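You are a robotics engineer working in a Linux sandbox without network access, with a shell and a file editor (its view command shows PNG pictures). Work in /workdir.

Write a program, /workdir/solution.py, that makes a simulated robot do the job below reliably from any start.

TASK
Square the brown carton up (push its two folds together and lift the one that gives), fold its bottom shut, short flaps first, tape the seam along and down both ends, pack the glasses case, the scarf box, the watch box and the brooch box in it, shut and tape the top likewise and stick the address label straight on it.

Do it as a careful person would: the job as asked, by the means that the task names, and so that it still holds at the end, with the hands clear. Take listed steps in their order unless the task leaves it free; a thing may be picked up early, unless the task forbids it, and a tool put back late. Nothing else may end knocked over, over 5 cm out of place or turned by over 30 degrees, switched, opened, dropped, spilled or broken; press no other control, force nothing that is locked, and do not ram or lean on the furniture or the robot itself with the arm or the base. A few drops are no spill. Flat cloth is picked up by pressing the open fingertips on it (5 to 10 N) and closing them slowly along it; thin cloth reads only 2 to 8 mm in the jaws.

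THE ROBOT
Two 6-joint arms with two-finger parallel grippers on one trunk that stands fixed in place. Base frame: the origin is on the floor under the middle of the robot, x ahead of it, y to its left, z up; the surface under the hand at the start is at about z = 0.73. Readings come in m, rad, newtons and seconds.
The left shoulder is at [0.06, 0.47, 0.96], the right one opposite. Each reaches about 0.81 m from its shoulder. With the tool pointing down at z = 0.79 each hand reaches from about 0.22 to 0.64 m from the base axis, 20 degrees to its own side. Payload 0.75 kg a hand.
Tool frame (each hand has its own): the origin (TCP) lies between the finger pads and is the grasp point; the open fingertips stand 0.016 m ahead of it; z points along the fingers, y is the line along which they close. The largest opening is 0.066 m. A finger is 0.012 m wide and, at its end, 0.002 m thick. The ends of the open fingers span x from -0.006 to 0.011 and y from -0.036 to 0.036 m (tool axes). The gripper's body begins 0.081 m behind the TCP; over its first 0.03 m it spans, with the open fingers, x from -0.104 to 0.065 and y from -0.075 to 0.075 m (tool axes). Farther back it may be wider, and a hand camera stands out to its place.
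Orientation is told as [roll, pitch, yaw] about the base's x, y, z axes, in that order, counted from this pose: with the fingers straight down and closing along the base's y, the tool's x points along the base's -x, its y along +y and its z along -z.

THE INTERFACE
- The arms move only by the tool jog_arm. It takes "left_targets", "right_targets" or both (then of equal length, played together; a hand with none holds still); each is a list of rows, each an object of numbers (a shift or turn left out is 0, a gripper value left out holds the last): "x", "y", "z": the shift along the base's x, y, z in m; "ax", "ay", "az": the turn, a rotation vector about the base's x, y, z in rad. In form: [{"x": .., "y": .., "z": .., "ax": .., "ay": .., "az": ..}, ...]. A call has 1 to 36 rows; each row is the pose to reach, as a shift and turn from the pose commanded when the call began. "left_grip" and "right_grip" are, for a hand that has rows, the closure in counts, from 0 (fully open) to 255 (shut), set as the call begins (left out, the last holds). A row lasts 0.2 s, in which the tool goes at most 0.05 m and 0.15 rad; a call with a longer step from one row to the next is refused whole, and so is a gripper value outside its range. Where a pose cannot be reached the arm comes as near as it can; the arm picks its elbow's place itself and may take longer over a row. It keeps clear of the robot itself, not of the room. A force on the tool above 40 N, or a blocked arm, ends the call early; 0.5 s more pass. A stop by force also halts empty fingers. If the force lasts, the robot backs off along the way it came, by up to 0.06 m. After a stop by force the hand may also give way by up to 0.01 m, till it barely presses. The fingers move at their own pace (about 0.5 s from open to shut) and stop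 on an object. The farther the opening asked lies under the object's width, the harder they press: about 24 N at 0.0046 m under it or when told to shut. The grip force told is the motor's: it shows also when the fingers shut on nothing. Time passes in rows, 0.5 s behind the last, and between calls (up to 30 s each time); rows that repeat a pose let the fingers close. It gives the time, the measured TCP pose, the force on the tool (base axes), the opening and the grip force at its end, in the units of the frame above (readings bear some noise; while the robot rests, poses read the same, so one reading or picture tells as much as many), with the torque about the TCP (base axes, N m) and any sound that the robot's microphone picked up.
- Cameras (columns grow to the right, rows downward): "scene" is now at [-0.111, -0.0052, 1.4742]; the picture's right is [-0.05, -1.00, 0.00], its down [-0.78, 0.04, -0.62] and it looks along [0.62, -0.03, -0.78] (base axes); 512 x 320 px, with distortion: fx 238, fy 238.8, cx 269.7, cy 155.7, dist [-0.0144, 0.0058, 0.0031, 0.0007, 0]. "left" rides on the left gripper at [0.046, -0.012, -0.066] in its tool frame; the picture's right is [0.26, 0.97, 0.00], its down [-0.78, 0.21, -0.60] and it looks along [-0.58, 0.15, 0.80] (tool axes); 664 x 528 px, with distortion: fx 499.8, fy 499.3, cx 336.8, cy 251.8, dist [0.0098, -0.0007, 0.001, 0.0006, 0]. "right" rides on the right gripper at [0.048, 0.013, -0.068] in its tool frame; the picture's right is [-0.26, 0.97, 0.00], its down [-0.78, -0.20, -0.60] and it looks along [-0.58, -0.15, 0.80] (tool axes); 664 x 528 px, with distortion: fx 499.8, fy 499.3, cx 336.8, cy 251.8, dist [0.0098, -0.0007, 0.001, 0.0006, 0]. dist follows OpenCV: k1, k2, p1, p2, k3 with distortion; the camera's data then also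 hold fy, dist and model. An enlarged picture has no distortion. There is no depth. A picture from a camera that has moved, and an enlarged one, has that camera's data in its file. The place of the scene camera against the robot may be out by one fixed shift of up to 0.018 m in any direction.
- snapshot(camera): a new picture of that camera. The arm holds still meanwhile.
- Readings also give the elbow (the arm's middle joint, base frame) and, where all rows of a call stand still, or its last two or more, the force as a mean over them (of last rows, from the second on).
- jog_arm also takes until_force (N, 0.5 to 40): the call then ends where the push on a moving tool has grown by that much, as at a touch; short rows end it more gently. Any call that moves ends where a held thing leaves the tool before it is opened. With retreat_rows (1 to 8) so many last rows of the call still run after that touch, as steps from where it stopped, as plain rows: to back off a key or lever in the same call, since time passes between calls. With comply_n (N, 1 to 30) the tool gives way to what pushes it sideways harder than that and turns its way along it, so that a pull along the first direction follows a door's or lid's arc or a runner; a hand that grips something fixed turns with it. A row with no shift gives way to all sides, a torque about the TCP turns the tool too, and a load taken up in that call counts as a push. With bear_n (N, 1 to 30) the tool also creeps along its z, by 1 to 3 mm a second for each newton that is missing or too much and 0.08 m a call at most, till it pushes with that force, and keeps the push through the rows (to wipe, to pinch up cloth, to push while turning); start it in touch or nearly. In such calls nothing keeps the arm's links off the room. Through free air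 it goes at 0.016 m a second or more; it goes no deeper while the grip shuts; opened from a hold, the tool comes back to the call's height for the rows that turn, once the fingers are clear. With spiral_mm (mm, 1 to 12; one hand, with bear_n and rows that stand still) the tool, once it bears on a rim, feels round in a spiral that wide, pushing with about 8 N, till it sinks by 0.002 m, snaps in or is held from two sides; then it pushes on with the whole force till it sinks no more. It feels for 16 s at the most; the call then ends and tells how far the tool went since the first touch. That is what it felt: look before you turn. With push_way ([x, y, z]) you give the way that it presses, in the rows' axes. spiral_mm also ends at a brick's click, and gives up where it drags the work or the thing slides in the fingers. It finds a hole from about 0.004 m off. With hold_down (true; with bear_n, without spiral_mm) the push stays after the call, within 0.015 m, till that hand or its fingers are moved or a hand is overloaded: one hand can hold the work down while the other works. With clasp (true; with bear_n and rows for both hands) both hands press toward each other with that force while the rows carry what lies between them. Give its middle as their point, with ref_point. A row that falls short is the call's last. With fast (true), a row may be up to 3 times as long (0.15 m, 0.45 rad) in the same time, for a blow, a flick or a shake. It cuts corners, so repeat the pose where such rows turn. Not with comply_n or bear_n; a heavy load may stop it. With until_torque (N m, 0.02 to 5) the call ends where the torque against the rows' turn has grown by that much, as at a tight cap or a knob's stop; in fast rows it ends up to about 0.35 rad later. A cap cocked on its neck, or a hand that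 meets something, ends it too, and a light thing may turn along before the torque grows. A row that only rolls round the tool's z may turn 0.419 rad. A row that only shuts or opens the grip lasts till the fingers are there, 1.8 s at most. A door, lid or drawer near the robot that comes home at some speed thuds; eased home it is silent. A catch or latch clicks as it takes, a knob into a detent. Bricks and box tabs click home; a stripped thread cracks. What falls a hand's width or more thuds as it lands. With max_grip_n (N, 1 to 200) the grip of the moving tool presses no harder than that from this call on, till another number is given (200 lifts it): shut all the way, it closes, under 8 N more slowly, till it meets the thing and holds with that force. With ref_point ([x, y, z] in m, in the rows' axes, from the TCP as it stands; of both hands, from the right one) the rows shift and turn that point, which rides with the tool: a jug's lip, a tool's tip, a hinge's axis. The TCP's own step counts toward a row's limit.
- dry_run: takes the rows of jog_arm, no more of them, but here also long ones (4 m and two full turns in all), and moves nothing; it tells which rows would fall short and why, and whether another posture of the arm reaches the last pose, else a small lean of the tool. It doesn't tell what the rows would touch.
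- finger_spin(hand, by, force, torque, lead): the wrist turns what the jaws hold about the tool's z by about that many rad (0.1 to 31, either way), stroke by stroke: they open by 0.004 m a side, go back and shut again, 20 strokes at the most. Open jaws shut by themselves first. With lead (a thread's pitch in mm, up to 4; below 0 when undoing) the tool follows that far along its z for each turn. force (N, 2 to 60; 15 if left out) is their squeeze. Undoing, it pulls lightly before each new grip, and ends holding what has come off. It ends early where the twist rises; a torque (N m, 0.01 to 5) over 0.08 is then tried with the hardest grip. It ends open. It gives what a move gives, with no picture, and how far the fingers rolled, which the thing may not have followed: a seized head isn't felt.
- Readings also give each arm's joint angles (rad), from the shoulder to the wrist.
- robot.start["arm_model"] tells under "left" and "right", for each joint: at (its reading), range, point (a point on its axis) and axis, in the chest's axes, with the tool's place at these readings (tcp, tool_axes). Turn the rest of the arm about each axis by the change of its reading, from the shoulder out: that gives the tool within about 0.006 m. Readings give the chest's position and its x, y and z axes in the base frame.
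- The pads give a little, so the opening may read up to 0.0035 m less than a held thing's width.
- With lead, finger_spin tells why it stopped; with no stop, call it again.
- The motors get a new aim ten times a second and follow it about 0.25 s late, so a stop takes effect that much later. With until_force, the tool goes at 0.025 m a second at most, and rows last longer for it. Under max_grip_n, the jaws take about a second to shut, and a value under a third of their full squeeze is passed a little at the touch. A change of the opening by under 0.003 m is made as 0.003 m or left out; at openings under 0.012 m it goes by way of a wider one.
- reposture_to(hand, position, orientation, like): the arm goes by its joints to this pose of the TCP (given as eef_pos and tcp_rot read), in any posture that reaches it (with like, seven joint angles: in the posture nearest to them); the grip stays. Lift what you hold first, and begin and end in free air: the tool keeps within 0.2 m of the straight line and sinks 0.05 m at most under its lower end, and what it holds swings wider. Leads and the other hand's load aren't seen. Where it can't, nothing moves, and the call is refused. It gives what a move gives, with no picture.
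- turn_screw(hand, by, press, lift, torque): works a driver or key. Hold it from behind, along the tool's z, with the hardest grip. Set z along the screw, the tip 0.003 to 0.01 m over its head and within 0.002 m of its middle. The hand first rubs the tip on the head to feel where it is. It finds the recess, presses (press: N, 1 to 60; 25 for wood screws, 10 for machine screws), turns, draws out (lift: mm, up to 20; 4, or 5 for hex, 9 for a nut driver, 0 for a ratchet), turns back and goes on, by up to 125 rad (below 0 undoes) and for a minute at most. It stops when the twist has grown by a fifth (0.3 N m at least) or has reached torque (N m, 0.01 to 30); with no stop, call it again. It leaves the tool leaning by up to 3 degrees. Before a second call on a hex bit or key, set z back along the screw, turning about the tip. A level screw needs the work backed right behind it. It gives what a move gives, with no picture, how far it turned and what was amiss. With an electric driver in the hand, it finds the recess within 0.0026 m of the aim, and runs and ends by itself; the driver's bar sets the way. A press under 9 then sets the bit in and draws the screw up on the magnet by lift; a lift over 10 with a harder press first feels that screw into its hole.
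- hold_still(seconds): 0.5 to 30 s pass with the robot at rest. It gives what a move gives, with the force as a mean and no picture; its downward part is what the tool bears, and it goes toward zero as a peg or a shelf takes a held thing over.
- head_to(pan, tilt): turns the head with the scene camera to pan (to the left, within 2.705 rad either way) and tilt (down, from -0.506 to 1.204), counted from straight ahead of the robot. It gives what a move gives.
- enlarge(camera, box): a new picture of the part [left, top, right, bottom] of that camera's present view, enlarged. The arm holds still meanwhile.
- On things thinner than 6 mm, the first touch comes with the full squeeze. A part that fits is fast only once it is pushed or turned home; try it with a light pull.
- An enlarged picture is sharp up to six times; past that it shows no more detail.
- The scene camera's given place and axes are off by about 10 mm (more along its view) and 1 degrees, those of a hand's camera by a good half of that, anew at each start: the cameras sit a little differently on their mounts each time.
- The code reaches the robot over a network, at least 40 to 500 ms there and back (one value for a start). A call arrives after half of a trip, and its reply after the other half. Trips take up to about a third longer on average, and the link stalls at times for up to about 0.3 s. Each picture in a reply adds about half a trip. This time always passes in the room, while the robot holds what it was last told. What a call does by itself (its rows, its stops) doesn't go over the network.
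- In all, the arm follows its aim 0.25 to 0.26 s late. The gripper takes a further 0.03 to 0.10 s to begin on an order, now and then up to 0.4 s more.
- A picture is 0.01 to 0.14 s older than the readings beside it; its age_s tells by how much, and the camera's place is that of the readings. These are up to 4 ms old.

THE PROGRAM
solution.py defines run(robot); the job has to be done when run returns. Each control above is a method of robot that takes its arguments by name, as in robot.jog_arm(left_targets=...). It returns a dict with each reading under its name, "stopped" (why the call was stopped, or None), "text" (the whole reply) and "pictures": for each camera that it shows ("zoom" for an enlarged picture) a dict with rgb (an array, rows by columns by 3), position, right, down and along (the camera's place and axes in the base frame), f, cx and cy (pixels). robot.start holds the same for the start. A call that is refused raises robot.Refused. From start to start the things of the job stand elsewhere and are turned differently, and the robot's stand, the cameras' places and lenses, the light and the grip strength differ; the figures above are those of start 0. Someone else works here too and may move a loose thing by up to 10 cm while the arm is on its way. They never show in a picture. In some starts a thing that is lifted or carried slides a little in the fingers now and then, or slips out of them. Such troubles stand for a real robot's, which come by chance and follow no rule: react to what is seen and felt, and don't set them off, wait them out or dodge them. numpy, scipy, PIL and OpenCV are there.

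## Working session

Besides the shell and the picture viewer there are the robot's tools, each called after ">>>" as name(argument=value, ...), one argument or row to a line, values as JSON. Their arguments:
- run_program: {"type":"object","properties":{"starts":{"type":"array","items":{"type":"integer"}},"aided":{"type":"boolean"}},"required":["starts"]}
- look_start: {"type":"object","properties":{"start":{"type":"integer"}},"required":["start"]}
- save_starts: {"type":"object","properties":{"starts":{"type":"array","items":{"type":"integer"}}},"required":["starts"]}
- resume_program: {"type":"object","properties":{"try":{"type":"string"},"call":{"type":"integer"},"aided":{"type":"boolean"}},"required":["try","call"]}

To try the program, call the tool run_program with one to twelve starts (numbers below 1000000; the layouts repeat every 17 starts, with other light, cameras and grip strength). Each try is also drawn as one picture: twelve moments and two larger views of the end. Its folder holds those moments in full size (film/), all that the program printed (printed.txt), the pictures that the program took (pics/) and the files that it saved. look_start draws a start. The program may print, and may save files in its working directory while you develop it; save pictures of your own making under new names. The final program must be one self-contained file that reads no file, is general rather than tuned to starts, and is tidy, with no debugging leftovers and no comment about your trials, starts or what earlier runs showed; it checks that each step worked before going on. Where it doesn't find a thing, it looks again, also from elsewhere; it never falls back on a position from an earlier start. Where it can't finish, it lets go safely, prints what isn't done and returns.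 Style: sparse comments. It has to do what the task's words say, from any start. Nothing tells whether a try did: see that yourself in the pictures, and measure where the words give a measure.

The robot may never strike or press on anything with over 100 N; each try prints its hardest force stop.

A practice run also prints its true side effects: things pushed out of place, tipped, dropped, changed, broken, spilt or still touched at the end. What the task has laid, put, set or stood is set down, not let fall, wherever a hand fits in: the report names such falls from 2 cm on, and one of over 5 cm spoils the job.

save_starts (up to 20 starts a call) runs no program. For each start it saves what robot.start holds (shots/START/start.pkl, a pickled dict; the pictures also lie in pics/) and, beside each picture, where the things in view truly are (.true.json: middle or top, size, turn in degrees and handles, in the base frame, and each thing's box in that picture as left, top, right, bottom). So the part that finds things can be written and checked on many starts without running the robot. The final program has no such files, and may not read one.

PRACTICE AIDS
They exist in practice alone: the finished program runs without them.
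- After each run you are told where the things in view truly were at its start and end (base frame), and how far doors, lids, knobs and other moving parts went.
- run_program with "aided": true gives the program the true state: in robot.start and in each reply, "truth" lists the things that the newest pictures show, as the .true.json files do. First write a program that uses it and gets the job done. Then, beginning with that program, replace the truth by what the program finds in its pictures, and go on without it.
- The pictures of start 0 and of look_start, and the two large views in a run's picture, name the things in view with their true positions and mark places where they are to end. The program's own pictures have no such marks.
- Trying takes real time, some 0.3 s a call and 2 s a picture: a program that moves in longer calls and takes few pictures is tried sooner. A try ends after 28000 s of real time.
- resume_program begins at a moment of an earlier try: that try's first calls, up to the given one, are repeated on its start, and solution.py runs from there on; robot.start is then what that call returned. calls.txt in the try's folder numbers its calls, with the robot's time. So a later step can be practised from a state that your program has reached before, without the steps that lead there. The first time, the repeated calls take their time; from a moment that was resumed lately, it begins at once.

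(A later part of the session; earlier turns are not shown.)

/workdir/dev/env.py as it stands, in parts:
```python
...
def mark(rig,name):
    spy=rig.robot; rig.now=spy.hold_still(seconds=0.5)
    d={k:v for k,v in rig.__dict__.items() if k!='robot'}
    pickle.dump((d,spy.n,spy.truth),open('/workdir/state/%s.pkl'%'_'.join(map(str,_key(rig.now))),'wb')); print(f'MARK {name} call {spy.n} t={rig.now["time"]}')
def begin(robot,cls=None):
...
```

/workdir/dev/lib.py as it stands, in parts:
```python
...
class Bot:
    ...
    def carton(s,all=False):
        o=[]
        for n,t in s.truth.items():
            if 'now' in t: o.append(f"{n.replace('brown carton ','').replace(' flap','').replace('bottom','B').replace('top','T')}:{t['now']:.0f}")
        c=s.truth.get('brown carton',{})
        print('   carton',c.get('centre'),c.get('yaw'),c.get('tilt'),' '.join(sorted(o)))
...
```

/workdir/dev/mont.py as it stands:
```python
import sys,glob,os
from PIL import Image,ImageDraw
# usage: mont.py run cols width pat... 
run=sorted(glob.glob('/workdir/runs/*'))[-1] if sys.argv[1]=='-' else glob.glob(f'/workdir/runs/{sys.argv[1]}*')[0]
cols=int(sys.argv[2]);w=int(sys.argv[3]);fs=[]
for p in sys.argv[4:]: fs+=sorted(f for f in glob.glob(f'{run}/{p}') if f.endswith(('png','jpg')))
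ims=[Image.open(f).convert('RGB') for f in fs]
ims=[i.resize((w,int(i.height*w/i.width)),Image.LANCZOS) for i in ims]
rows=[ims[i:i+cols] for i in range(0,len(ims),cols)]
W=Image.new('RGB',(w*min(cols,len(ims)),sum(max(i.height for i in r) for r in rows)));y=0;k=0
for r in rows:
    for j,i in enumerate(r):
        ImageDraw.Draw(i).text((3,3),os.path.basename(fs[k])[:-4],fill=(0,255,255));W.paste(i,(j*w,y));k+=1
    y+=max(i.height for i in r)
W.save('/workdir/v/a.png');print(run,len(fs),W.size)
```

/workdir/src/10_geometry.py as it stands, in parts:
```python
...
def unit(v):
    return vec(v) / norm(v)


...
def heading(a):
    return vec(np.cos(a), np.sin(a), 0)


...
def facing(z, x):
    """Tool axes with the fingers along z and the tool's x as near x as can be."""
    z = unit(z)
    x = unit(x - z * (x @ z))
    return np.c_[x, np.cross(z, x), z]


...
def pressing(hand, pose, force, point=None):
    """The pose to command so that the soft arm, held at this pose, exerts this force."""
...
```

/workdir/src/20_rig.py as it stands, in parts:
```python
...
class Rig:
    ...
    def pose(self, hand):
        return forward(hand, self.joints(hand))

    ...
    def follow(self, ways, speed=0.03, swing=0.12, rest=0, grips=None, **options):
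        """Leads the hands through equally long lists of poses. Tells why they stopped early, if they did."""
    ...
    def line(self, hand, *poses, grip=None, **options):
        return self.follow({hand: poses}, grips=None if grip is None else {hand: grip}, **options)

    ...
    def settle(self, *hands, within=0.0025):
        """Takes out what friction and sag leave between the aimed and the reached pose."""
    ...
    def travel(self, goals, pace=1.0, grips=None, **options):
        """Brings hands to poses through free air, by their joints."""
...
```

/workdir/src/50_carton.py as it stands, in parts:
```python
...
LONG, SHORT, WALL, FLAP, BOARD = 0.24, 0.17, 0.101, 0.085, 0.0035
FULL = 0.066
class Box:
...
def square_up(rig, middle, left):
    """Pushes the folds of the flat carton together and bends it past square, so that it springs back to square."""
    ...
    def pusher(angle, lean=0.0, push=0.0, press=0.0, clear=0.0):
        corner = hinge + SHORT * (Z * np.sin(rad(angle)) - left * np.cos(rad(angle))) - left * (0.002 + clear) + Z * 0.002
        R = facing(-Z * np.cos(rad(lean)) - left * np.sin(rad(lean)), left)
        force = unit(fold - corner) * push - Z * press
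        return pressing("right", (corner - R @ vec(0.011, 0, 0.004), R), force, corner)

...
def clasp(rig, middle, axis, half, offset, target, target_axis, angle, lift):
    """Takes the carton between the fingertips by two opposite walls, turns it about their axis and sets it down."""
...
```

```bash
cd /workdir; cat src/30_calibration.py src/50_carton.py dev/env.py dev/step.py
```

```text
# Calibration: joint offsets and camera mounts from what all three cameras see of the table

SURVEY = {"left": vec((0.11, -0.28, 2.42, 1.01, 1.16, -0.3), (1.33, 0.92, 0.89, -1.2, 1.72, -1.37),
                      (1.33, -0.1, 2.16, -1.02, 1.24, -0.49), (1.03, 0.3, 1.93, -1.6, 0.4, -0.43),
                      (0.45, 0.44, 1.44, 0.97, 0.75, 2.37), (1.12, 0.69, 0.96, 0.1, 1.03, 1.13)),
          "right": vec((0.27, 0.72, 1.27, 1.14, 1.66, 0.23), (0.22, -0.51, 2.61, 1.64, 0.7, 0.59),
                       (-0.1, 0.04, 1.79, 0.41, 1.62, -0.64), (0.82, 0.27, 1.62, -0.2, 0.86, -1.31),
                       (1.17, 0.93, 0.92, -1.23, 1.67, -1.93), (1.38, 0.33, 1.81, -1.51, 0.72, -2.12))}


def survey(rig):
    rig.now = rig.robot.head_to(pan=-0.15, tilt=0.87)
    rig.park(*HANDS)
    views = [rig.zoom(vec(0.48, y, TABLE), 3.3) for y in (0.12, -0.33)]
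    for hand in HANDS:
        for q in SURVEY[hand]:
            rig.go(hand, forward(hand, q), grip=0.066)
            views.append(rig.look(hand))
        rig.park(hand)
    return views


def landmarks(view):
    """Spots of a picture, found in its view from above: their rays in camera axes, places and descriptors."""
    grid = plane(vec(0.8, 0.45, 0.745), -X * 0.001, -Y * 0.001, 600, 1100)
    grey = view.sample(grid, cv2.cvtColor(view.rgb, cv2.COLOR_RGB2GRAY))
    usable = view.sees(grid, 6) & (np.linalg.norm(grid - view.place, axis=-1) < view.focal[0] * 0.0016)
    grey = np.clip(grey * (150 / max(np.median(grey[usable]), 20)), 0, 255).astype(np.uint8)
    usable = cv2.erode(usable.astype(np.uint8), np.ones((11, 11), np.uint8))
    sift = cv2.SIFT_create(900, contrastThreshold=0.008)
    spots = {k.pt: k for k in sift.detect(grey, usable) if k.size < 22}
    for k in spots.values():
        k.angle = 0
    spots, looks = sift.compute(grey, list(spots.values()))
    if not spots:
        return np.zeros((0, 3)), np.zeros((0, 3)), np.zeros((0, 128))
    uv = vec([k.pt for k in spots]) - 0.25
    places = grid[0, 0] - 0.001 * (uv[:, 1:] * X + uv[:, :1] * Y)
    rays = (places - view.place) @ view.axes
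    return rays / np.linalg.norm(rays, axis=1)[:, None], places, np.sqrt(looks / looks.sum(1)[:, None])


def match_views(views):
    """Pairs of rays that may show the same spot, as view numbers and rays."""
    found = [landmarks(v) for v in views]
    pairs = []
    for i, (rays_a, places_a, looks_a) in enumerate(found):
        for j, (rays_b, places_b, looks_b) in enumerate(found[:i]):
            if min(len(rays_a), len(rays_b)) < 3 or views[i].name == views[j].name == "scene":
                continue
            d = np.sqrt(np.maximum(2 - 2 * looks_a @ looks_b.T, 0))
            d[np.linalg.norm(places_a[:, None, :2] - places_b[:, :2], axis=-1) > 0.09] = 0.7
            best, two = d.argmin(1), np.partition(d, 1, axis=1)
            for a in np.flatnonzero((two[:, 0] < 0.75 * two[:, 1]) & (two[:, 0] < 0.42) & (d.argmin(0)[best] == np.arange(len(best)))):
                pairs.append(((i, a), (j, best[a])))
    return found, pairs


def calibrate(rig, views):
    """Fits the offsets. Gives the number of spots that agree."""
    found, pairs = match_views(views)
    spread = np.r_[[0.015, 0.012, 0.012, 0.04, 0.03, 0.06] * 2, ([0.005] * 3 + [0.01] * 3) * 2, [0.015] * 3, [0.02] * 3]

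    def unpack(x):
        x = (x * spread).reshape(5, 6)
        return dict(zip(HANDS, x[:2])), dict(zip(HANDS + ("scene",), x[2:]))

    def misses(x, track, view, ray):
        offset, askew = unpack(x)
        cameras = [rig.camera(v.name, v.given, offset.get(v.name), askew[v.name]) for v in views]
        origin = vec([c[0] for c in cameras])[view]
        way = np.einsum("nij,nj->ni", vec([c[1] for c in cameras])[view], ray)
        across = np.eye(3) - way[:, :, None] * way[:, None]
        lhs, rhs = np.tile(np.diag([0, 0, 1e-4]), (track.max() + 1, 1, 1)), np.tile(1e-4 * 0.75 * Z, (track.max() + 1, 1))
        np.add.at(lhs, track, across)
        np.add.at(rhs, track, np.einsum("nij,nj->ni", across, origin))
        points = np.linalg.solve(lhs, rhs[..., None])[track, :, 0]
        return np.einsum("nij,nj->ni", across, points - origin), points[:, 2]

    def listed(tracks):
        rows = [(t, i, found[i][0][a]) for t, spots in enumerate(tracks) for i, a in spots]
        return [np.array(column) for column in zip(*rows)]

    def agreeing(tracks, x, limit, band):
        data = listed(tracks)
        miss, height = misses(x, *data)
        bad = set(data[0][(np.linalg.norm(miss, axis=1) > limit) | (abs(height - 0.775) > band)])
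        return [t for k, t in enumerate(tracks) if k not in bad]

    def fit(tracks, x, scale):
        data = listed(tracks)

        def residuals(x):
            miss = misses(x, *data)[0] / scale
            size = (miss ** 2).sum(1, keepdims=True) + 1e-12
            return np.r_[(miss * np.sqrt(np.log1p(size) / size)).ravel() * 0.5, x]
        return least_squares(residuals, x, diff_step=None, max_nfev=12).x

    x = np.zeros(len(spread))
    for limit, band, scale in ((0.02, 0.12, 0.004), (0.006, 0.08, 0.0015), (0.002, 0.07, 0.0007)):
        kept = agreeing(pairs, x, limit, band) if pairs else []
        if len(kept) < 60:
            return 0
        x = fit(kept, x, scale)
    group = {}
    for a, b in agreeing(pairs, x, 0.001, 0.065):
        joined = group.get(a, {a}) | group.get(b, {b})
        group.update(dict.fromkeys(joined, joined))
    tracks = agreeing([sorted(t) for t in {frozenset(t) for t in group.values()}], x, 0.003, 0.065)
    rig.offset, rig.askew = unpack(fit(tracks, x, 0.0006))
    for h in HANDS:
        rig.aim[h] = rig.as_true(h, rig.sent[h])
    for view in views + [rig.overview]:
        view.place, view.axes = rig.camera(view.name, view.given)
    return len(tracks)


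# Handling the carton

LONG, SHORT, WALL, FLAP, BOARD = 0.24, 0.17, 0.101, 0.085, 0.0035
FULL = 0.066


class Box:
    """The squared carton standing with an end up: middle, bearing of its long side and height of its rim."""

    def __init__(self, middle, yaw, rim):
        self.middle, self.yaw, self.rim = vec(middle[0], middle[1], 0), yaw, rim
        self.along, self.across = heading(yaw), heading(yaw + np.pi / 2)

    def at(self, along, across, up=0.0):
        return self.middle + self.along * along + self.across * across + Z * (self.rim + up)

    def near_yaw(self, yaw):
        return Box(self.middle, yaw + wrap(self.yaw - yaw, np.pi), self.rim)

    def block(self, up=FLAP + 0.005, splay=0.0):
        return block(self.middle, self.yaw, LONG / 2 + 0.005, SHORT / 2 + 0.005 + splay, self.rim + up)


def roomiest(hand, ways):
    """Of several ways for a hand, the one that keeps its joints farthest from their ends."""
    def worth(way):
        q = vec([inverse(hand, *pose) for pose in way])
        jump = abs(np.diff(q, axis=0)).max() if len(q) > 1 else 0
        return min(min(slack(hand, pose) for pose in way), 0.3) - 0.02 * abs(q[:, 5]).max() - (jump > 2)
    return max(ways, key=worth)


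def square_up(rig, middle, left):
    """Pushes the folds of the flat carton together and bends it past square, so that it springs back to square."""
    middle = vec(middle[0], middle[1], TABLE)
    fold, hinge = middle + left * LONG / 2, middle - left * LONG / 2 + Z * BOARD
    toward = unit((fold - shoulder("left")) * vec(1, 1, 0) - 0.6 * left)
    stop_axes = facing(toward * np.sin(rad(35)) - Z * np.cos(rad(35)), np.cross(Z, toward))
    stop = tip_at(fold + left * 0.003, stop_axes)

    def pusher(angle, lean=0.0, push=0.0, press=0.0, clear=0.0):
        corner = hinge + SHORT * (Z * np.sin(rad(angle)) - left * np.cos(rad(angle))) - left * (0.002 + clear) + Z * 0.002
        R = facing(-Z * np.cos(rad(lean)) - left * np.sin(rad(lean)), left)
        force = unit(fold - corner) * push - Z * press
        return pressing("right", (corner - R @ vec(0.011, 0, 0.004), R), force, corner)

    def stopper(push):
        return pressing("left", stop, -left * push - Z * 7, fold)

    def raised(pose, by):
        return pose[0] + by, pose[1]

    rig.blocks["clutter"][5] = 0.80
    rig.travel({"left": raised(stop, left * 0.014 + Z * 0.1), "right": raised(pusher(2, clear=0.014), Z * 0.1)},
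               grips={"left": 0, "right": 0.035})
    rig.follow({"left": [raised(stop, left * 0.014 + Z * 0.02)], "right": [raised(pusher(2, clear=0.014), Z * 0.02)]})
    rig.settle(*HANDS)
    rig.follow({"left": [raised(stop, left * 0.014), stopper(0), stopper(11)],
                "right": [pusher(2, clear=0.014), pusher(2), pusher(2, push=12)]}, speed=0.008, rest=1)
    rig.note("squeezed")
    steps = ((6, 12, 0, 0), (12, 11, 0, 0), (20, 8, 0, 0), (30, 6, 0, 0), (45, 4, 8, 1), (60, 3, 16, 3), (72, 1.5, 25, 6))
    rig.follow({"left": [stopper(push) for _, push, _, _ in steps],
                "right": [pusher(angle, lean, push, press) for angle, push, lean, press in steps]}, speed=0.012)
    rig.note("raised")
    rig.line("left", raised(stop, left * 0.02 + Z * 0.03), raised(stop, left * 0.1 + Z * 0.14), raised(stop, left * 0.22 + Z * 0.2))
    rig.line("right", *[pusher(a, 25 + (a - 72) / 4, 0, 7) for a in (80, 90, 100, 110, 120, 128, 135)], speed=0.015, rest=2)
    rig.note("overbent")
    rig.line("right", *[pusher(a, 25 + (a - 72) / 4, 0, (a - 90) / 10) for a in (125, 110, 95, 85)],
             raised(pusher(85, 20, clear=0.04), Z * 0.05), speed=0.025)


def clasp(rig, middle, axis, half, offset, target, target_axis, angle, lift):
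    """Takes the carton between the fingertips by two opposite walls, turns it about their axis and sets it down."""
    def hands(centre, n, gap, roll, tilt, push=0.0):
        out = {}
        for hand in HANDS:
            M = turn(n * roll)
            point = centre + SIDE[hand] * n * (half + gap) + M @ offset
            R = facing(-SIDE[hand] * n, M @ (-Z * np.sign(np.cos(angle / 2) - 0.1)))
            R = turn(R[:, 1] * np.sign(R[2, 0]) * -tilt * abs(R[2, 0])) @ R
            out[hand] = pressing(hand, tip_at(point, R), -SIDE[hand] * n * push, point)
        return out

    def lead(steps, **options):
        return rig.follow({h: [s[h] for s in steps] for h in HANDS}, **options)

    tilt, push = rad(15), 4.5
    rig.travel(hands(middle + Z * 0.05, axis, 0.04, 0, tilt), grips=dict.fromkeys(HANDS, 0.045))
    lead([hands(middle, axis, 0.015, 0, tilt)], speed=0.02)
    rig.settle(*HANDS)
    lead([hands(middle, axis, 0, 0, tilt, push)], speed=0.008, rest=1)
    rig.note("clasped")
    top = vec(target[0], target[1], lift)
    steps = [hands(middle + Z * 0.03, axis, 0, 0, tilt, push)]
    for t in np.linspace(0, 1, 1 + int(abs(angle) / rad(10)))[1:]:
        s = min(1, 0.3 + 2 * t)
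        steps.append(hands(middle + (top - middle) * s, unit(axis + (target_axis - axis) * s), 0, angle * t, tilt, push))
    lead(steps, speed=0.02, swing=0.1, rest=1)
    rig.note("turned")
    lead([hands(target, target_axis, 0, angle, tilt, push)], speed=0.012, rest=1)
    rig.note("down")
    lead([hands(target, target_axis, 0.012, angle, tilt)], speed=0.01)
    lead([hands(target + Z * 0.02, target_axis, 0.06, angle, tilt)])


def flap_way(hand, hinge, inward, arc, tilt=rad(40)):
    """Poses that lead the upper fingertip of the open, tilted hand round a hinge: (angle from upright, radius, force)."""
    ways = []
    for sign in (1, -1):
        R = facing(inward * np.sin(tilt) - Z * np.cos(tilt), sign * np.cross(Z, inward))
        finger = R @ vec(0.003, 0.034 * np.sign(R[2, 1]), 0.016)
        way = []
        for angle, radius, force in arc:
            out, onward = Z * np.cos(rad(angle)) + inward * np.sin(rad(angle)), inward * np.cos(rad(angle)) - Z * np.sin(rad(angle))
            point = hinge + out * radius - onward * BOARD
            way.append(pressing(hand, (point - finger, R), onward * force, point))
        ways.append(way)
    return roomiest(hand, ways)


def fold_short_flaps(rig, box):
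    """Both short flaps at once, well past flat, so that they stay down."""
    box = box.near_yaw(np.pi / 2)
    arc = [(-35, 0.06, 0), (-15, 0.05, 0)] + [(a, 0.045, 2) for a in range(0, 135, 15)] + [(135, 0.045, 4)]
    ways = {h: flap_way(h, box.at(SIDE[h] * LONG / 2, 0, -0.004), -SIDE[h] * box.along, arc) for h in HANDS}
    rig.travel({h: w[0] for h, w in ways.items()}, grips=dict.fromkeys(HANDS, FULL))
    rig.follow({h: w[1:2] for h, w in ways.items()})
    rig.settle(*HANDS)
    rig.follow({h: w[2:8] for h, w in ways.items()}, speed=0.01)
    rig.note("half")
    rig.follow({h: w[8:] for h, w in ways.items()}, speed=0.01, rest=2)
    rig.note("bent")
    rig.follow({h: [(w[-1][0] + Z * 0.05, w[-1][1]), (w[0][0] + Z * 0.03, w[0][1])] for h, w in ways.items()}, speed=0.02)


def swing_round(rig, box, target):
    """Pinches the long flap nearer to the right arm and slides the carton to the target."""
    angle = wrap(target.yaw - box.yaw, np.pi) if abs(wrap(target.yaw - box.yaw)) > rad(120) else wrap(target.yaw - box.yaw)
    half = Box((box.middle + target.middle) / 2, box.yaw + angle / 2, box.rim)
    side = np.sign(half.across @ (shoulder("right") - half.middle))
    ways = []
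    for sign in (1, -1):
        stages = [Box(box.middle + (target.middle - box.middle) * t, box.yaw + angle * t, box.rim) for t in np.linspace(0, 1, 10)]
        ways.append([(b.at(0, side * (SHORT + BOARD) / 2, FLAP - 0.02), facing(-Z, sign * b.along)) for b in stages])
    way = roomiest("right", ways)
    rig.go("right", (way[0][0] + Z * 0.06, way[0][1]), grip=0.05)
    rig.line("right", way[0], speed=0.02)
    rig.settle("right")
    rig.grip("right", 0)
    rig.note("pinched")
    rig.line("right", *[(p + Z * 0.004, R) for p, R in way], speed=0.015, swing=0.08)
    rig.settle("right")
    rig.note("swung")
    rig.grip("right", 0.04)
    rig.shift("right", Z * 0.06)
"""dev harness: loads src/*.py into this namespace and adds state saving and truth"""
import glob,os,pickle,time,sys
for _f in sorted(glob.glob('/workdir/src/*.py')): exec(compile(open(_f).read(),_f,'exec'))
np.set_printoptions(precision=3,suppress=True,linewidth=170)
deg=np.degrees
class Spy:
    def __init__(s,robot):
        s._r=robot; s.start=robot.start; s.Refused=robot.Refused; s.n=0; s.truth={}; s.fresh={}; s.last=robot.start; s.log=[]; s._take(robot.start)
    def _take(s,r):
        if 'left_eef_pos' in r: s.last=r
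        for t in r.get('truth') or []: s.truth[t['name']]=t
        if r.get('truth') and r.get('pictures'): s.fresh={t['name']:t for t in r['truth']}
    def __getattr__(s,k):
        f=getattr(s._r,k)
        def g(**kw):
            s.n+=1
            try: r=f(**kw)
            except s.Refused as e: print(f'   [{s.n}] REFUSED {k}',str(e)[:200]); raise
            s._take(r)
            extra=[l for l in r['text'].split('\n') if l and not l.startswith(('time','left_','right_','chest','head','left joints','right joints','stops so far'))]
            if extra and k not in('snapshot','enlarge','head_to'): print(f'   [{s.n}]>>',' | '.join(extra).replace('the force on the tool changed by as much as was asked; the commanded pose now lies on the row\'s line, as far along as the tool got','touch')[:200])
            return r
        return g
def _key(r): return vec(r['time'],*r['left_eef_pos'],*r['right_eef_pos'])
def mark(rig,name):
    spy=rig.robot; rig.now=spy.hold_still(seconds=0.5)
    d={k:v for k,v in rig.__dict__.items() if k!='robot'}
    pickle.dump((d,spy.n,spy.truth),open('/workdir/state/%s.pkl'%'_'.join(map(str,_key(rig.now))),'wb')); print(f'MARK {name} call {spy.n} t={rig.now["time"]}')
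def begin(robot,cls=None):
    spy=Spy(robot); cls=cls or Rig
    if robot.start['time']==0: return cls(spy)
    me=_key(robot.start); c=[]
    for f in glob.glob('/workdir/state/*.pkl'):
        d=abs(vec([float(x) for x in os.path.basename(f)[:-4].split('_')])-me)
        if d[1:].max()<0.006 and d[0]<30: c.append((round(d[1:].max()*1000+d[0],1),-os.path.getmtime(f),f))
    d,spy.n,t=pickle.load(open(min(c)[2],'rb')); spy.truth={**t,**spy.truth}; print('resumed, mismatch',min(c)[0])
    rig=cls.__new__(cls); rig.__dict__.update(d); rig.robot=spy; rig.now=robot.start; return rig
def say(rig,tag='',hs=HANDS):
    for h in hs:
        p,R=rig.pose(h)
        print(f"[{rig.robot.n}] {tag} {h[0]} p={p} e={((p-rig.aim[h][0])*1000).round()} er={deg(rotvec(R@rig.aim[h][1].T)).round()} F={vec(rig.now[h+'_force']).round()} w={rig.width(h)}".replace(". "," ").replace(".]","]").replace("  "," "))
def cframe(rig):
    """carton centre and axes (to left wall, to back wall, to top) from the newest truth"""
    T={k.replace('brown carton','').strip():v for k,v in rig.robot.fresh.items() if k.startswith('brown carton')}
    M={'':(0,-.0867,0),'back wall':(0,.0867,0),'left wall':(.1218,0,0),'right wall':(-.1218,0,0)}
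    a=[];w=[]
    for k,v in M.items():
        if k in T: a.append(v); w.append(T[k]['centre'])
    for s,m in (('front',(0,-.0867,.051)),('back',(0,.0867,.051)),('left',(.1218,0,.047)),('right',(-.1218,0,.047))):
        for e,g in (('top',1),('bottom',-1)):
            k=f'{s} {e} flap'
            if k in T: a.append((m[0],m[1],m[2]*g)); w.append(T[k]['pivot'])
    a=vec(a);w=vec(w); R=Rotation.align_vectors(w-w.mean(0),a-a.mean(0))[0].as_matrix()
    return w.mean(0)-R@a.mean(0),R
def cshow(rig,tag=''):
    c,R=cframe(rig); o=[]; F=rig.robot.fresh
    for n in ('left wall','left bottom','right bottom','front bottom','back bottom','left top','right top','front top','back top'):
        t=F.get('brown carton '+n+('' if 'wall' in n else ' flap'))
        if n=='left wall' and not t: t=F.get('brown carton right wall')
        o.append('%.0f'%t['now'] if t else '?')
    print(f'   {tag} c={c} long={R[:,0].round(2)} up={R[:,2].round(2)} wall {o[0]} B',*o[1:5],'T',*o[5:]); return c,R
def _note(rig,tag,times=2.2):
    rig.zoom(vec(0.42,-0.17,0.87),times); cshow(rig,tag)
    if getattr(rig,'verbose',1): say(rig,tag)
Rig.note=_note
def true_box(rig):
    rig.look('scene'); c,R=cframe(rig); return Box(c,bearing(R[:,0]),c[2]+0.051)
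from env import *
def run(robot):
    rig=begin(robot)
    calibrate(rig,survey(rig)); mark(rig,'calibrated')
    t=rig.robot.truth['brown carton']
    square_up(rig,t['centre'],heading(rad(t['yaw']+180)))
    rig.note('squared'); mark(rig,'squared')
    c,C=cframe(rig); n=unit(C[:,0]*vec(1,1,0))
    rig.blocks['carton']=block(c,bearing(n),.125,.14,.91)
    clasp(rig,c,n,.1235,Z*0.02,vec(.42,-.15,.866),Y,rad(90),.91)
    rig.note('stood'); mark(rig,'stood')
    box=true_box(rig); rig.blocks['carton']=box.block()
    fold_short_flaps(rig,box); rig.note('shorts'); mark(rig,'shorts')
```

View /workdir/start0/pics/000_scene.png

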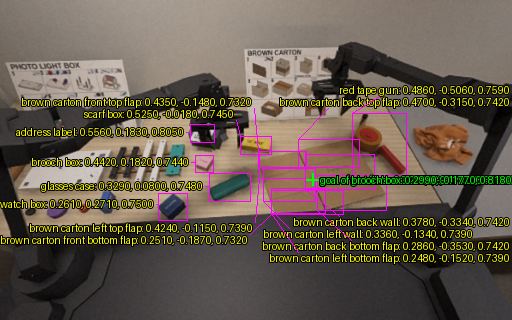

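```bash
cd /workdir; cat runs/022_start1/printed.txt | grep -v hardest | head -60; ls runs/022_start1 runs/022_start1/pics | head -60; cat dev/last.sh
```

```text
MARK calibrated call 37 t=88.5
   squeezed c=[ 0.424 -0.229  0.712] long=[0.3  0.81 0.51] up=[ 0.87 -0.   -0.5 ] wall 2 B -0 -0 0 0 T -0 ? ? 0
[45] squeezed l p=[ 0.431 -0.015 0.747] e=[32 22 9] er=[-0 -0 3] F=[-4 17 8] w=0.0
[45] squeezed r p=[ 0.437 -0.443 0.745] e=[ 3 -31 -1] er=[-1 0 -1] F=[ 1 -14  9] w=0.035
   raised c=[ 0.43  -0.225  0.705] long=[-0.01  0.58  0.81] up=[ 1.    0.03 -0.  ] wall 2 B 0 ? 0 0 T 0 ? 0 0
[47] raised l p=[ 0.421 -0.023 0.745] e=[ -1 -13 18] er=[-2 -0 0] F=[-2 -0 9] w=0.0
[47] raised r p=[ 0.428 -0.322 0.891] e=[-4 -1 -6] er=[-0 1 0] F=[-4 -3 1] w=0.035
   overbent c=[ 0.43  -0.225  0.705] long=[-0.01  0.58  0.81] up=[ 1.    0.03 -0.  ] wall 2 B 0 ? 0 0 T 0 ? 0 0
[50] overbent l p=[0.442 0.202 0.949] e=[ 8 -5 6] er=[-1 0 0] F=[ 3 -2 -1] w=0.0
[50] overbent r p=[ 0.431 -0.154 0.846] e=[-2 -4 -8] er=[-1 1 -0] F=[-6 -8 0] w=0.035
   squared c=[ 0.431 -0.241  0.737] long=[-0.    0.06  1.  ] up=[1.   0.03 0.  ] wall ? B ? ? 0 0 T ? ? 0 0
[52] squared l p=[0.442 0.202 0.95 ] e=[ 8 -5 7] er=[-1 0 0] F=[ 3 -1 -2] w=0.0
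[52] squared r p=[ 0.437 -0.331 0.948] e=[ -0 -0 -14] er=[-1 1 0] F=[ 5 2 -1] w=0.035
MARK squared call 53 t=123.6
   clasped c=[ 0.43  -0.225  0.705] long=[-0.01  0.58  0.81] up=[ 1.    0.03 -0.  ] wall 2 B 0 ? 0 0 T 0 ? 0 0
[58] clasped l p=[ 0.443 -0.108 0.811] e=[29 5 45] er=[-4 -2 2] F=[-4 10 26] w=0.0448
[58] clasped r p=[ 0.451 -0.393 0.783] e=[ 19 -24 21] er=[-0 -4 -3] F=[-1 -4 10] w=0.045
   turned c=[ 0.43  -0.225  0.705] long=[-0.01  0.58  0.81] up=[ 1.    0.03 -0.  ] wall 2 B 0 ? 0 0 T 0 ? 0 0
[60] turned l p=[ 0.429 -0.023 0.913] e=[ 2 -2 2] er=[ 1 -1 1] F=[ 3 -2 -1] w=0.0448
[60] turned r p=[ 0.435 -0.28  0.91 ] e=[ 1 -0 -0] er=[-1 -0 1] F=[ 2 -0 0] w=0.045
   down c=[ 0.43  -0.225  0.705] long=[-0.01  0.58  0.81] up=[ 1.    0.03 -0.  ] wall 2 B 0 ? 0 0 T 0 ? 0 0
[62] down l p=[ 0.428 -0.022 0.872] e=[ 1 -1 4] er=[ 2 -0 1] F=[-4 2 2] w=0.0448
[62] down r p=[ 0.433 -0.279 0.867] e=[-2 -0 1] er=[-1 1 0] F=[-4 -0 2] w=0.045
   stood c=[ 0.445 -0.228  0.697] long=[-0.27  0.64  0.71] up=[0.94 0.04 0.33] wall 2 B 0 ? ? 0 T 0 ? 0 0
[65] stood l p=[0.443 0.047 0.88 ] e=[ 3 -2 -6] er=[2 0 1] F=[ 4 -2 -4] w=0.0448
[65] stood r p=[ 0.44 -0.349 0.878] e=[-0 1 -8] er=[-0 1 0] F=[-1 0 -2] w=0.045
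MARK stood call 66 t=151.8
   half c=[ 0.43  -0.229  0.705] long=[-0.04  0.58  0.81] up=[1.   0.07 0.  ] wall 2 B 0 ? 0 0 T 0 ? 0 0
[77] half l p=[ 0.408 -0.12  0.771] e=[ 8 15 -17] er=[2 1 1] F=[ 2 -1 4] w=0.0654
[77] half r p=[ 0.508 -0.35  0.777] e=[10 -0 18] er=[ 0 -2 -0] F=[ 1 -0 4] w=0.0656
   bent c=[ 0.431 -0.23   0.705] long=[-0.04  0.58  0.81] up=[ 1.    0.08 -0.  ] wall 2 B 0 ? 0 0 T 0 ? 0 0
[79] bent l p=[ 0.41 -0.124 0.773] e=[ 8 14 -16] er=[2 1 1] F=[-1 2 5] w=0.0654
[79] bent r p=[ 0.511 -0.35  0.777] e=[11 -0 19] er=[ 0 -3 -0] F=[-3 1 4] w=0.0654
   shorts c=[ 0.41  -0.176  0.705] long=[-0.04  0.58  0.81] up=[1.   0.06 0.  ] wall 2 B 0 ? 0 0 T 0 ? 0 0
[81] shorts l p=[ 0.379 -0.033 0.79 ] e=[ 7 15 -22] er=[2 1 1] F=[ 4 -4 -3] w=0.0658
[81] shorts r p=[ 0.534 -0.406 0.826] e=[11 -1 15] er=[ 0 -3 0] F=[-5 0 -0] w=0.066
MARK shorts call 82 t=176.8
runs/022_start1:
calls.txt
film
film.png
pics
printed.txt
solution.py

runs/022_start1/pics:
000_left.json
000_left.png
000_right.json
000_right.png
000_scene.json
000_scene.png
006_scene.json
006_scene.png
007_zoom.json
007_zoom.png
008_zoom.json
008_zoom.png
010_left.json
010_left.png
014_left.json
014_left.png
017_left.json
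017_left.png
019_left.json
019_left.png
024_left.json
024_left.png
027_left.json
027_left.png
031_right.json
031_right.png
034_right.json
034_right.png
036_right.json
036_right.png
039_right.json
039_right.png
042_right.json
042_right.png
044_right.json
044_right.png
059_zoom.json
059_zoom.png
062_zoom.json
062_zoom.png
066_zoom.json
066_zoom.png
068_zoom.json
068_zoom.png
076_zoom.json
076_zoom.png
078_zoom.json
078_zoom.png
081_zoom.json
081_zoom.png
084_zoom.json
#!/bin/bash
# last.sh N cols width [pattern] : montage of the last N pictures of the newest run
r=$(ls -d /workdir/runs/* | tail -1)
python3 /workdir/dev/mont.py - $2 $3 $(ls $r/pics | grep "${4:-zoom}.*png" | sort -n | tail -$1 | sed 's|^|pics/|')
```

```bash
cd /workdir; python3 dev/mont.py runs/022_start1 2 1400 pics/059_zoom.png pics/062_zoom.png; cat dev/mont.py; grep -n "" runs/022_start1/calls.txt | sed -n 36,50p | cut -c1-200
```

```text
import sys,glob,os
from PIL import Image,ImageDraw
# usage: mont.py run cols width pat... 
run=sorted(glob.glob('/workdir/runs/*'))[-1] if sys.argv[1]=='-' else glob.glob(f'/workdir/runs/{sys.argv[1]}*')[0]
cols=int(sys.argv[2]);w=int(sys.argv[3]);fs=[]
for p in sys.argv[4:]: fs+=sorted(f for f in glob.glob(f'{run}/{p}') if f.endswith(('png','jpg')))
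ims=[Image.open(f).convert('RGB') for f in fs]
ims=[i.resize((w,int(i.height*w/i.width)),Image.LANCZOS) for i in ims]
rows=[ims[i:i+cols] for i in range(0,len(ims),cols)]
W=Image.new('RGB',(w*min(cols,len(ims)),sum(max(i.height for i in r) for r in rows)));y=0;k=0
for r in rows:
    for j,i in enumerate(r):
        ImageDraw.Draw(i).text((3,3),os.path.basename(fs[k])[:-4],fill=(0,255,255));W.paste(i,(j*w,y));k+=1
    y+=max(i.height for i in r)
W.save('/workdir/v/a.png');print(run,len(fs),W.size)
36:36 80.1 s jog_arm
37:37 88.5 s hold_still
38:38 93.9 s jog_arm
39:39 95.4 s jog_arm
40:40 96.7 s jog_arm
41:41 97.9 s jog_arm
42:42 99.2 s jog_arm
43:43 100.5 s jog_arm
44:44 103.9 s jog_arm
45:45 104.3 s enlarge
46:46 109.2 s jog_arm
47:47 109.5 s enlarge
48:48 113.0 s jog_arm
49:49 117.9 s jog_arm
50:50 118.2 s enlargeTraceback (most recent call last):
  File "/workdir/dev/mont.py", line 4, in <module>
    run=sorted(glob.glob('/workdir/runs/*'))[-1] if sys.argv[1]=='-' else glob.glob(f'/workdir/runs/{sys.argv[1]}*')[0]
                                                                          ~~~~~~~~~~~~~~~~~~~~~~~~~~~~~~~~~~~~~~~~~~^^^
IndexError: list index out of range
```

View /workdir/v/a.png

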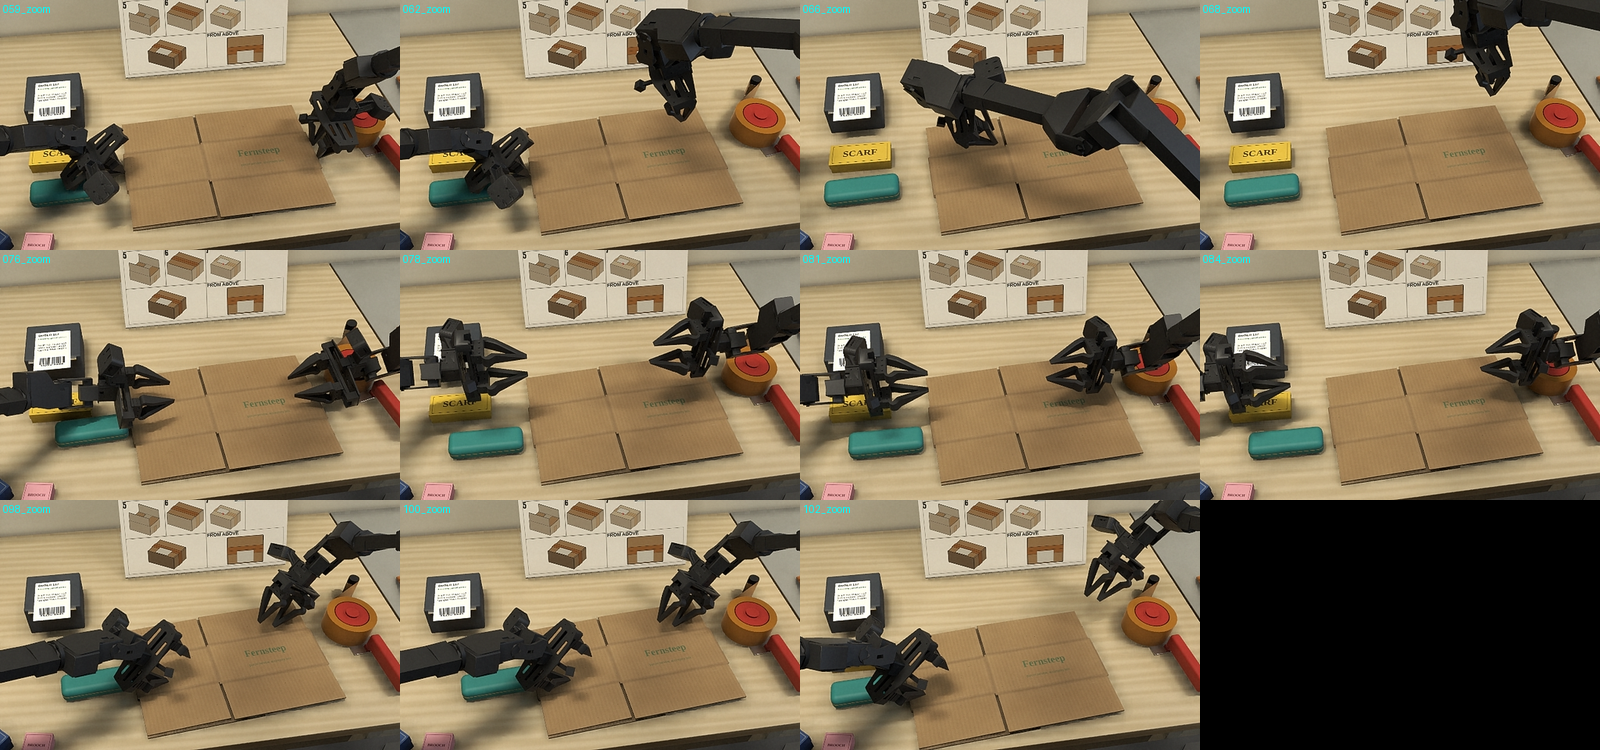

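```bash
cd /workdir; python3 - <<'E'
import re
s=open('src/50_carton.py').read()
a=s.index('    def pusher(angle'); b=s.index('def clasp(')
s=s[:a]+'''    lean = rad(18)
    hook_axes = facing(left * np.sin(lean) - Z * np.cos(lean), np.cross(Z, left))

    def hook(angle, push=0.0, press=0.0, clear=0.0):
        """The open right hand with one finger's pad on the fold and the other finger over the carton."""
        a = rad(angle)
        corner = hinge + SHORT * (Z * np.sin(a) - left * np.cos(a)) + Z * BOARD - left * (BOARD * np.sin(a) + clear)
        depth = min(0.069 * np.sin(lean), corner[2] - TABLE - 0.001)
        tip = corner - Z * depth + left * depth * min(0.4, 1 / np.tan(a))
        return pressing("right", (tip - hook_axes @ vec(0.002, -0.033, 0.016), hook_axes), unit(fold - corner) * push - Z * press, corner)

    def stopper(push):
        return pressing("left", stop, -left * push - Z * 7, fold)

    def raised(pose, by):
        return pose[0] + by, pose[1]

    rig.blocks["clutter"][5] = 0.80
    rig.travel({"left": raised(stop, left * 0.014 + Z * 0.1), "right": raised(hook(2, clear=0.014), Z * 0.1)},
               grips={"left": 0, "right": FULL})
    rig.follow({"left": [raised(stop, left * 0.014 + Z * 0.02)], "right": [raised(hook(2, clear=0.014), Z * 0.02)]})
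    rig.settle(*HANDS)
    rig.follow({"left": [raised(stop, left * 0.014), stopper(0), stopper(10)],
                "right": [hook(2, clear=0.014), hook(2), hook(2, push=11)]}, speed=0.008, rest=1)
    rig.note("squeezed")
    steps = ((9, 11, 0), (14, 10, 0), (20, 8, 0), (30, 6, 0), (45, 4, 1), (60, 3, 3), (72, 1.5, 6))
    for angle, push, press in steps:
        rig.follow({"left": [stopper(push)], "right": [hook(angle, push, press)]}, speed=0.012)
        rig.note(f"raised {angle}")
    rig.line("left", raised(stop, left * 0.02 + Z * 0.03), raised(stop, left * 0.1 + Z * 0.14), raised(stop, left * 0.22 + Z * 0.2))
    rig.line("right", *[hook(a, 0, 7) for a in (80, 90, 100, 110, 120, 128, 135)], speed=0.015, rest=2)
    rig.note("overbent")
    rig.line("right", *[hook(a, 0, (a - 90) / 10) for a in (125, 110, 95, 85)], raised(hook(85, clear=0.02), Z * 0.06), speed=0.025)


'''+s[b:]
open('src/50_carton.py','w').write(s)
s=open('dev/env.py').read()
s=s.replace("'stops so far'))]","'stops so far','hardest'))]")
s=s.replace("""    a=vec(a);w=vec(w); R=""","""    if len(a)<3: return np.zeros(3),np.eye(3)
    a=vec(a);w=vec(w); R=""")
s+='''
def now(rig,n):
    t=rig.robot.fresh.get('brown carton '+n) or rig.robot.truth.get('brown carton '+n); return t['now']
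'''
open('dev/env.py','w').write(s)
E
grep -h hardest runs/022_start1/printed.txt | head -2
cat > dev/step.py <<'E'
from env import *
def run(robot):
    rig=begin(robot)
    t=rig.robot.truth['brown carton']
    square_up(rig,t['centre'],heading(rad(t['yaw']+180)))
    rig.note('squared'); mark(rig,'squared')
E
```

```text
   [56]>> the right wrist leant on something, up to 42 N | hardest press of base, trunk or arm so far: 42 N | stopped in row 3 (right hand): the arm was blocked (hand on something outside); the commanded pose i
   [57]>> the right wrist leant on something, up to 35 N | hardest press of base, trunk or arm so far: 42 N
```

>>> resume_program(
  try="022_start1",
  call=37,
  aided=true,
)

```text
start 1: the program ran to its end; ended at 132 s after 28 calls; force stops 0; side effects: none; picture: runs/023_start1/film.png
truly, at the start (base frame, m): brown carton middle [0.437, -0.145, 0.732], turned -90.0 degrees; glasses case middle [0.403, 0.105, 0.748], turned -89.0 degrees; brown carton inside top [0.392, -0.145, 0.818], turned -90.0 degrees; scarf box middle [0.487, 0.105, 0.745], turned -92.0 degrees; watch box middle [0.303, 0.233, 0.75], turned -132.0 degrees; brooch box middle [0.282, 0.145, 0.744], turned -100.0 degrees; address label middle [0.6, 0.115, 0.805], turned -90.0 degrees; brown carton back bottom flap middle [0.343, -0.315, 0.742], turned to 0.0 degrees (shut 90.0, open 0.0); brown carton back wall middle [0.437, -0.315, 0.742], turned to 178.0 degrees (shut 90.0, open 0.0); brown carton front bottom flap middle [0.343, -0.145, 0.732], turned to 0.0 degrees (shut 90.0, open 0.0); brown carton left bottom flap middle [0.347, -0.11, 0.739], turned to 0.0 degrees (shut 90.0, open 0.0); brown carton left wall middle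 [0.437, -0.11, 0.739], turned to 2.0 degrees (shut 90.0, open 0.0); brown carton back top flap middle [0.531, -0.315, 0.742], turned to 0.0 degrees (shut 90.0, open 0.0); brown carton front top flap middle [0.531, -0.145, 0.732], turned to 0.0 degrees (shut 90.0, open 0.0); brown carton left top flap middle [0.527, -0.11, 0.739], turned to 0.0 degrees (shut 90.0, open 0.0); red tape gun middle [0.451, -0.566, 0.759], turned 10.0 degrees
truly, at the end (base frame, m): brown carton middle [0.435, 0.02, 0.775], turned -93.0 degrees; glasses case middle [0.422, 0.117, 0.748], turned -85.0 degrees; brown carton inside top [0.37, 0.019, 0.848], turned -93.0 degrees; scarf box middle [0.493, 0.114, 0.745], turned -91.0 degrees; watch box middle [0.303, 0.233, 0.75], turned -132.0 degrees; brooch box middle [0.282, 0.145, 0.744], turned -100.0 degrees; address label middle [0.6, 0.115, 0.805], turned -90.0 degrees; brown carton right top flap middle [0.509, -0.191, 0.787], turned to -0.0 degrees (shut 90.0, open 0.0); brown carton back top flap middle [0.513, -0.157, 0.796], turned to 0.1 degrees (shut 90.0, open 0.0); brown carton right wall middle [0.422, -0.185, 0.765], turned to 2.0 degrees (shut 90.0, open 0.0); brown carton left wall middle [0.435, 0.055, 0.784], turned to 2.0 degrees (shut 90.0, open 0.0); brown carton left top flap middle [0.522, 0.048, 0.806], turned to -1.1 degrees (shut 90.0, open 0.0); brown carton back wall middle [0.422, -0.15, 0.774], turned to 178.0 degrees (shut 90.0, open 0.0); phone bridge middle [0.517, 0.295, 0.747], turned -90.0 degrees; brown carton front top flap middle [0.525, 0.013, 0.799], turned to 1.4 degrees (shut 90.0, open 0.0); brown carton left bottom flap middle [0.348, 0.061, 0.761], turned to 0.4 degrees (shut 90.0, open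 0.0)
truly, parts that move: brown carton back bottom flap turns from 90 (shut) to 0 (open) degrees: 0 at the start, -1 to 0.5 on the way, -1 at the end; brown carton back wall turns from 90 (shut) to 0 (open) degrees: 178 at the start, 177.9 to 178 on the way, 178 at the end; brown carton front bottom flap turns from 90 (shut) to 0 (open) degrees: 0 at the start, -0.1 to 0 on the way, -0.1 at the end; brown carton left bottom flap turns from 90 (shut) to 0 (open) degrees: 0 at the start, 0 to 0.4 on the way, 0.4 at the end; brown carton left wall turns from 90 (shut) to 0 (open) degrees: 2 at the start, 2 to 2 on the way, 2 at the end; brown carton back top flap turns from 90 (shut) to 0 (open) degrees: 0 at the start, -0.2 to 0.1 on the way, 0.1 at the end; brown carton front top flap turns from 90 (shut) to 0 (open) degrees: 0 at the start, 0 to 1.5 on the way, 1.4 at the end; brown carton left top flap turns from 90 (shut) to 0 (open) degrees: 0 at the start, -1.1 to 0 on the way, -1.1 at the end
 p=[ 0.434 -0.399 0.762] e=[ 2 -34 -9] er=[-1 -0 -3] F=[ 2 -13 -4] w=0.066
   raised 14 c=[ 0.431 -0.218  0.73 ] long=[0.16 0.78 0.6 ] up=[ 0.97 -0.01 -0.23] wall 2 B 0 -0 0 0 T 0 ? 0 0
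[49] raised 14 l p=[ 0.44 -0.008 0.747] e=[39 26 10] er=[-0 -1 4] F=[-1 17 12] w=0.0
[49] raised 14 r p=[ 0.433 -0.398 0.776] e=[ -0 -34 -9] er=[-1 0 -3] F=[ -0 -14 -4] w=0.066
   raised 20 c=[ 0.43  -0.218  0.737] long=[0.16 0.8  0.57] up=[ 0.97 -0.02 -0.23] wall 2 B 0 -0 0 0 T 0 ? 0 0
[51] raised 20 l p=[ 0.44 -0.008 0.746] e=[33 20 11] er=[-0 -1 4] F=[-3 12 11] w=0.0
[51] raised 20 r p=[ 0.432 -0.397 0.792] e=[ -2 -32 -9] er=[-1 0 -3] F=[ -1 -13 -3] w=0.066
   raised 30 c=[ 0.431 -0.217  0.751] long=[0.16 0.84 0.52] up=[ 0.97 -0.04 -0.23] wall 2 B 0 -0 0 0 T 0 ? 0 0
[53] raised 30 l p=[ 0.441 -0.008 0.746] e=[29 15 14] er=[-1 -0 4] F=[ 0 10 12] w=0.0
[53] raised 30 r p=[ 0.434 -0.394 0.819] e=[ -1 -34 -8] er=[-1 0 -3] F=[ -1 -14 -2] w=0.066
   raised 45 c=[ 0.437 -0.212  0.767] long=[0.13 0.89 0.45] up=[ 0.98 -0.04 -0.21] wall 2 B 0 -0 0 0 T 0 ? 0 0
[55] raised 45 l p=[ 0.444 -0.005 0.746] e=[28 12 16] er=[-1 -0 4] F=[-1 10 15] w=0.0
[55] raised 45 r p=[ 0.44 -0.383 0.853] e=[ 5 -43 -8] er=[-2 -0 -3] F=[ -1 -16  1] w=0.0661
   raised 60 c=[ 0.445 -0.197  0.78 ] long=[0.15 0.91 0.39] up=[ 0.98 -0.08 -0.2 ] wall 2 B 0 -0 0 0 T 0 ? -0 0
[57] raised 60 l p=[0.457 0.007 0.746] e=[38 21 17] er=[-1 -0 6] F=[ 0 12 15] w=0.0
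[57] raised 60 r p=[ 0.445 -0.364 0.877] e=[ 11 -54 -8] er=[-3 -0 -4] F=[ -2 -21  3] w=0.0661
   [58]>> stopped in row 3 (right hand): the arm was blocked; the commanded pose is now the measured one
   raised 72 c=[ 0.448 -0.195  0.721] long=[0.17 0.76 0.63] up=[ 0.97 -0.03 -0.22] wall 2 B 0 -0 -0 0 T -1 ? 1 -0
[59] raised 72 l p=[0.463 0.014 0.746] e=[ 8 -5 17] er=[-1 -1 1] F=[ 0 -0 0] w=0.0
[59] raised 72 r p=[ 0.45 -0.356 0.885] e=[ 1 -0 5] er=[ 0 -1 0] F=[3 1 1] w=0.066
   overbent c=[ 0.438 -0.047  0.744] long=[-0.17  0.54  0.82] up=[ 0.96 -0.08  0.25] wall 2 B 0 ? -0 -1 T -1 ? 1 0
[62] overbent l p=[0.444 0.196 0.959] e=[ 10 -11 15] er=[-1 -1 1] F=[ 3 -1 -2] w=0.0
[62] overbent r p=[ 0.432 -0.152 0.852] e=[-3 -4 2] er=[-0 -1 0] F=[-4 -2 1] w=0.066
   squared c=[ 0.453 -0.051  0.74 ] long=[-0.39  0.64  0.66] up=[ 0.83 -0.07  0.56] wall 2 B 0 ? ? -1 T -1 ? 1 0
[64] squared l p=[0.444 0.196 0.96 ] e=[ 10 -11 17] er=[-1 -1 1] F=[ 4 -2 -1] w=0.0
[64] squared r p=[ 0.437 -0.277 0.962] e=[-2 -2 -8] er=[-0 0 -0] F=[ 0 1 -3] w=0.066
MARK squared call 65 t=131.9
```

```bash
cd /workdir; dev/last.sh 10 4 400; cut -c1-150 $(ls -d runs/* | tail -1)/printed.txt | head -20
```

```text
/workdir/runs/023_start1 10 (1600, 750)
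resumed, mismatch 0.2
   squeezed c=[ 0.438 -0.223  0.715] long=[-0.04  0.82  0.57] up=[1.   0.03 0.03] wall 2 B 0 -0 ? 0 T 0 ? 0 0
[45] squeezed l p=[ 0.439 -0.009 0.747] e=[37 26 10] er=[ 0 -1 4] F=[-2 18 13] w=0.0
[45] squeezed r p=[ 0.437 -0.399 0.76 ] e=[ 5 -29  0] er=[-1 -2 -2] F=[ 0 -14  0] w=0.0661
   raised 9 c=[ 0.435 -0.222  0.716] long=[-0.02  0.82  0.57] up=[1.   0.01 0.01] wall 2 B 0 -0 ? 0 T 0 ? 0 0
[47] raised 9 l p=[ 0.44 -0.007 0.746] e=[41 30 8] er=[ 0 -1 5] F=[-2 17 10] w=0.0
[47] raised 9 r p=[ 0.434 -0.399 0.762] e=[ 2 -34 -9] er=[-1 -0 -3] F=[ 2 -13 -4] w=0.066
   raised 14 c=[ 0.431 -0.218  0.73 ] long=[0.16 0.78 0.6 ] up=[ 0.97 -0.01 -0.23] wall 2 B 0 -0 0 0 T 0 ? 0 0
[49] raised 14 l p=[ 0.44 -0.008 0.747] e=[39 26 10] er=[-0 -1 4] F=[-1 17 12] w=0.0
[49] raised 14 r p=[ 0.433 -0.398 0.776] e=[ -0 -34 -9] er=[-1 0 -3] F=[ -0 -14 -4] w=0.066
   raised 20 c=[ 0.43  -0.218  0.737] long=[0.16 0.8  0.57] up=[ 0.97 -0.02 -0.23] wall 2 B 0 -0 0 0 T 0 ? 0 0
[51] raised 20 l p=[ 0.44 -0.008 0.746] e=[33 20 11] er=[-0 -1 4] F=[-3 12 11] w=0.0
[51] raised 20 r p=[ 0.432 -0.397 0.792] e=[ -2 -32 -9] er=[-1 0 -3] F=[ -1 -13 -3] w=0.066
   raised 30 c=[ 0.431 -0.217  0.751] long=[0.16 0.84 0.52] up=[ 0.97 -0.04 -0.23] wall 2 B 0 -0 0 0 T 0 ? 0 0
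[53] raised 30 l p=[ 0.441 -0.008 0.746] e=[29 15 14] er=[-1 -0 4] F=[ 0 10 12] w=0.0
[53] raised 30 r p=[ 0.434 -0.394 0.819] e=[ -1 -34 -8] er=[-1 0 -3] F=[ -1 -14 -2] w=0.066
   raised 45 c=[ 0.437 -0.212  0.767] long=[0.13 0.89 0.45] up=[ 0.98 -0.04 -0.21] wall 2 B 0 -0 0 0 T 0 ? 0 0
[55] raised 45 l p=[ 0.444 -0.005 0.746] e=[28 12 16] er=[-1 -0 4] F=[-1 10 15] w=0.0
[55] raised 45 r p=[ 0.44 -0.383 0.853] e=[ 5 -43 -8] er=[-2 -0 -3] F=[ -1 -16  1] w=0.0661
   raised 60 c=[ 0.445 -0.197  0.78 ] long=[0.15 0.91 0.39] up=[ 0.98 -0.08 -0.2 ] wall 2 B 0 -0 0 0 T 0 ? -0 0
```

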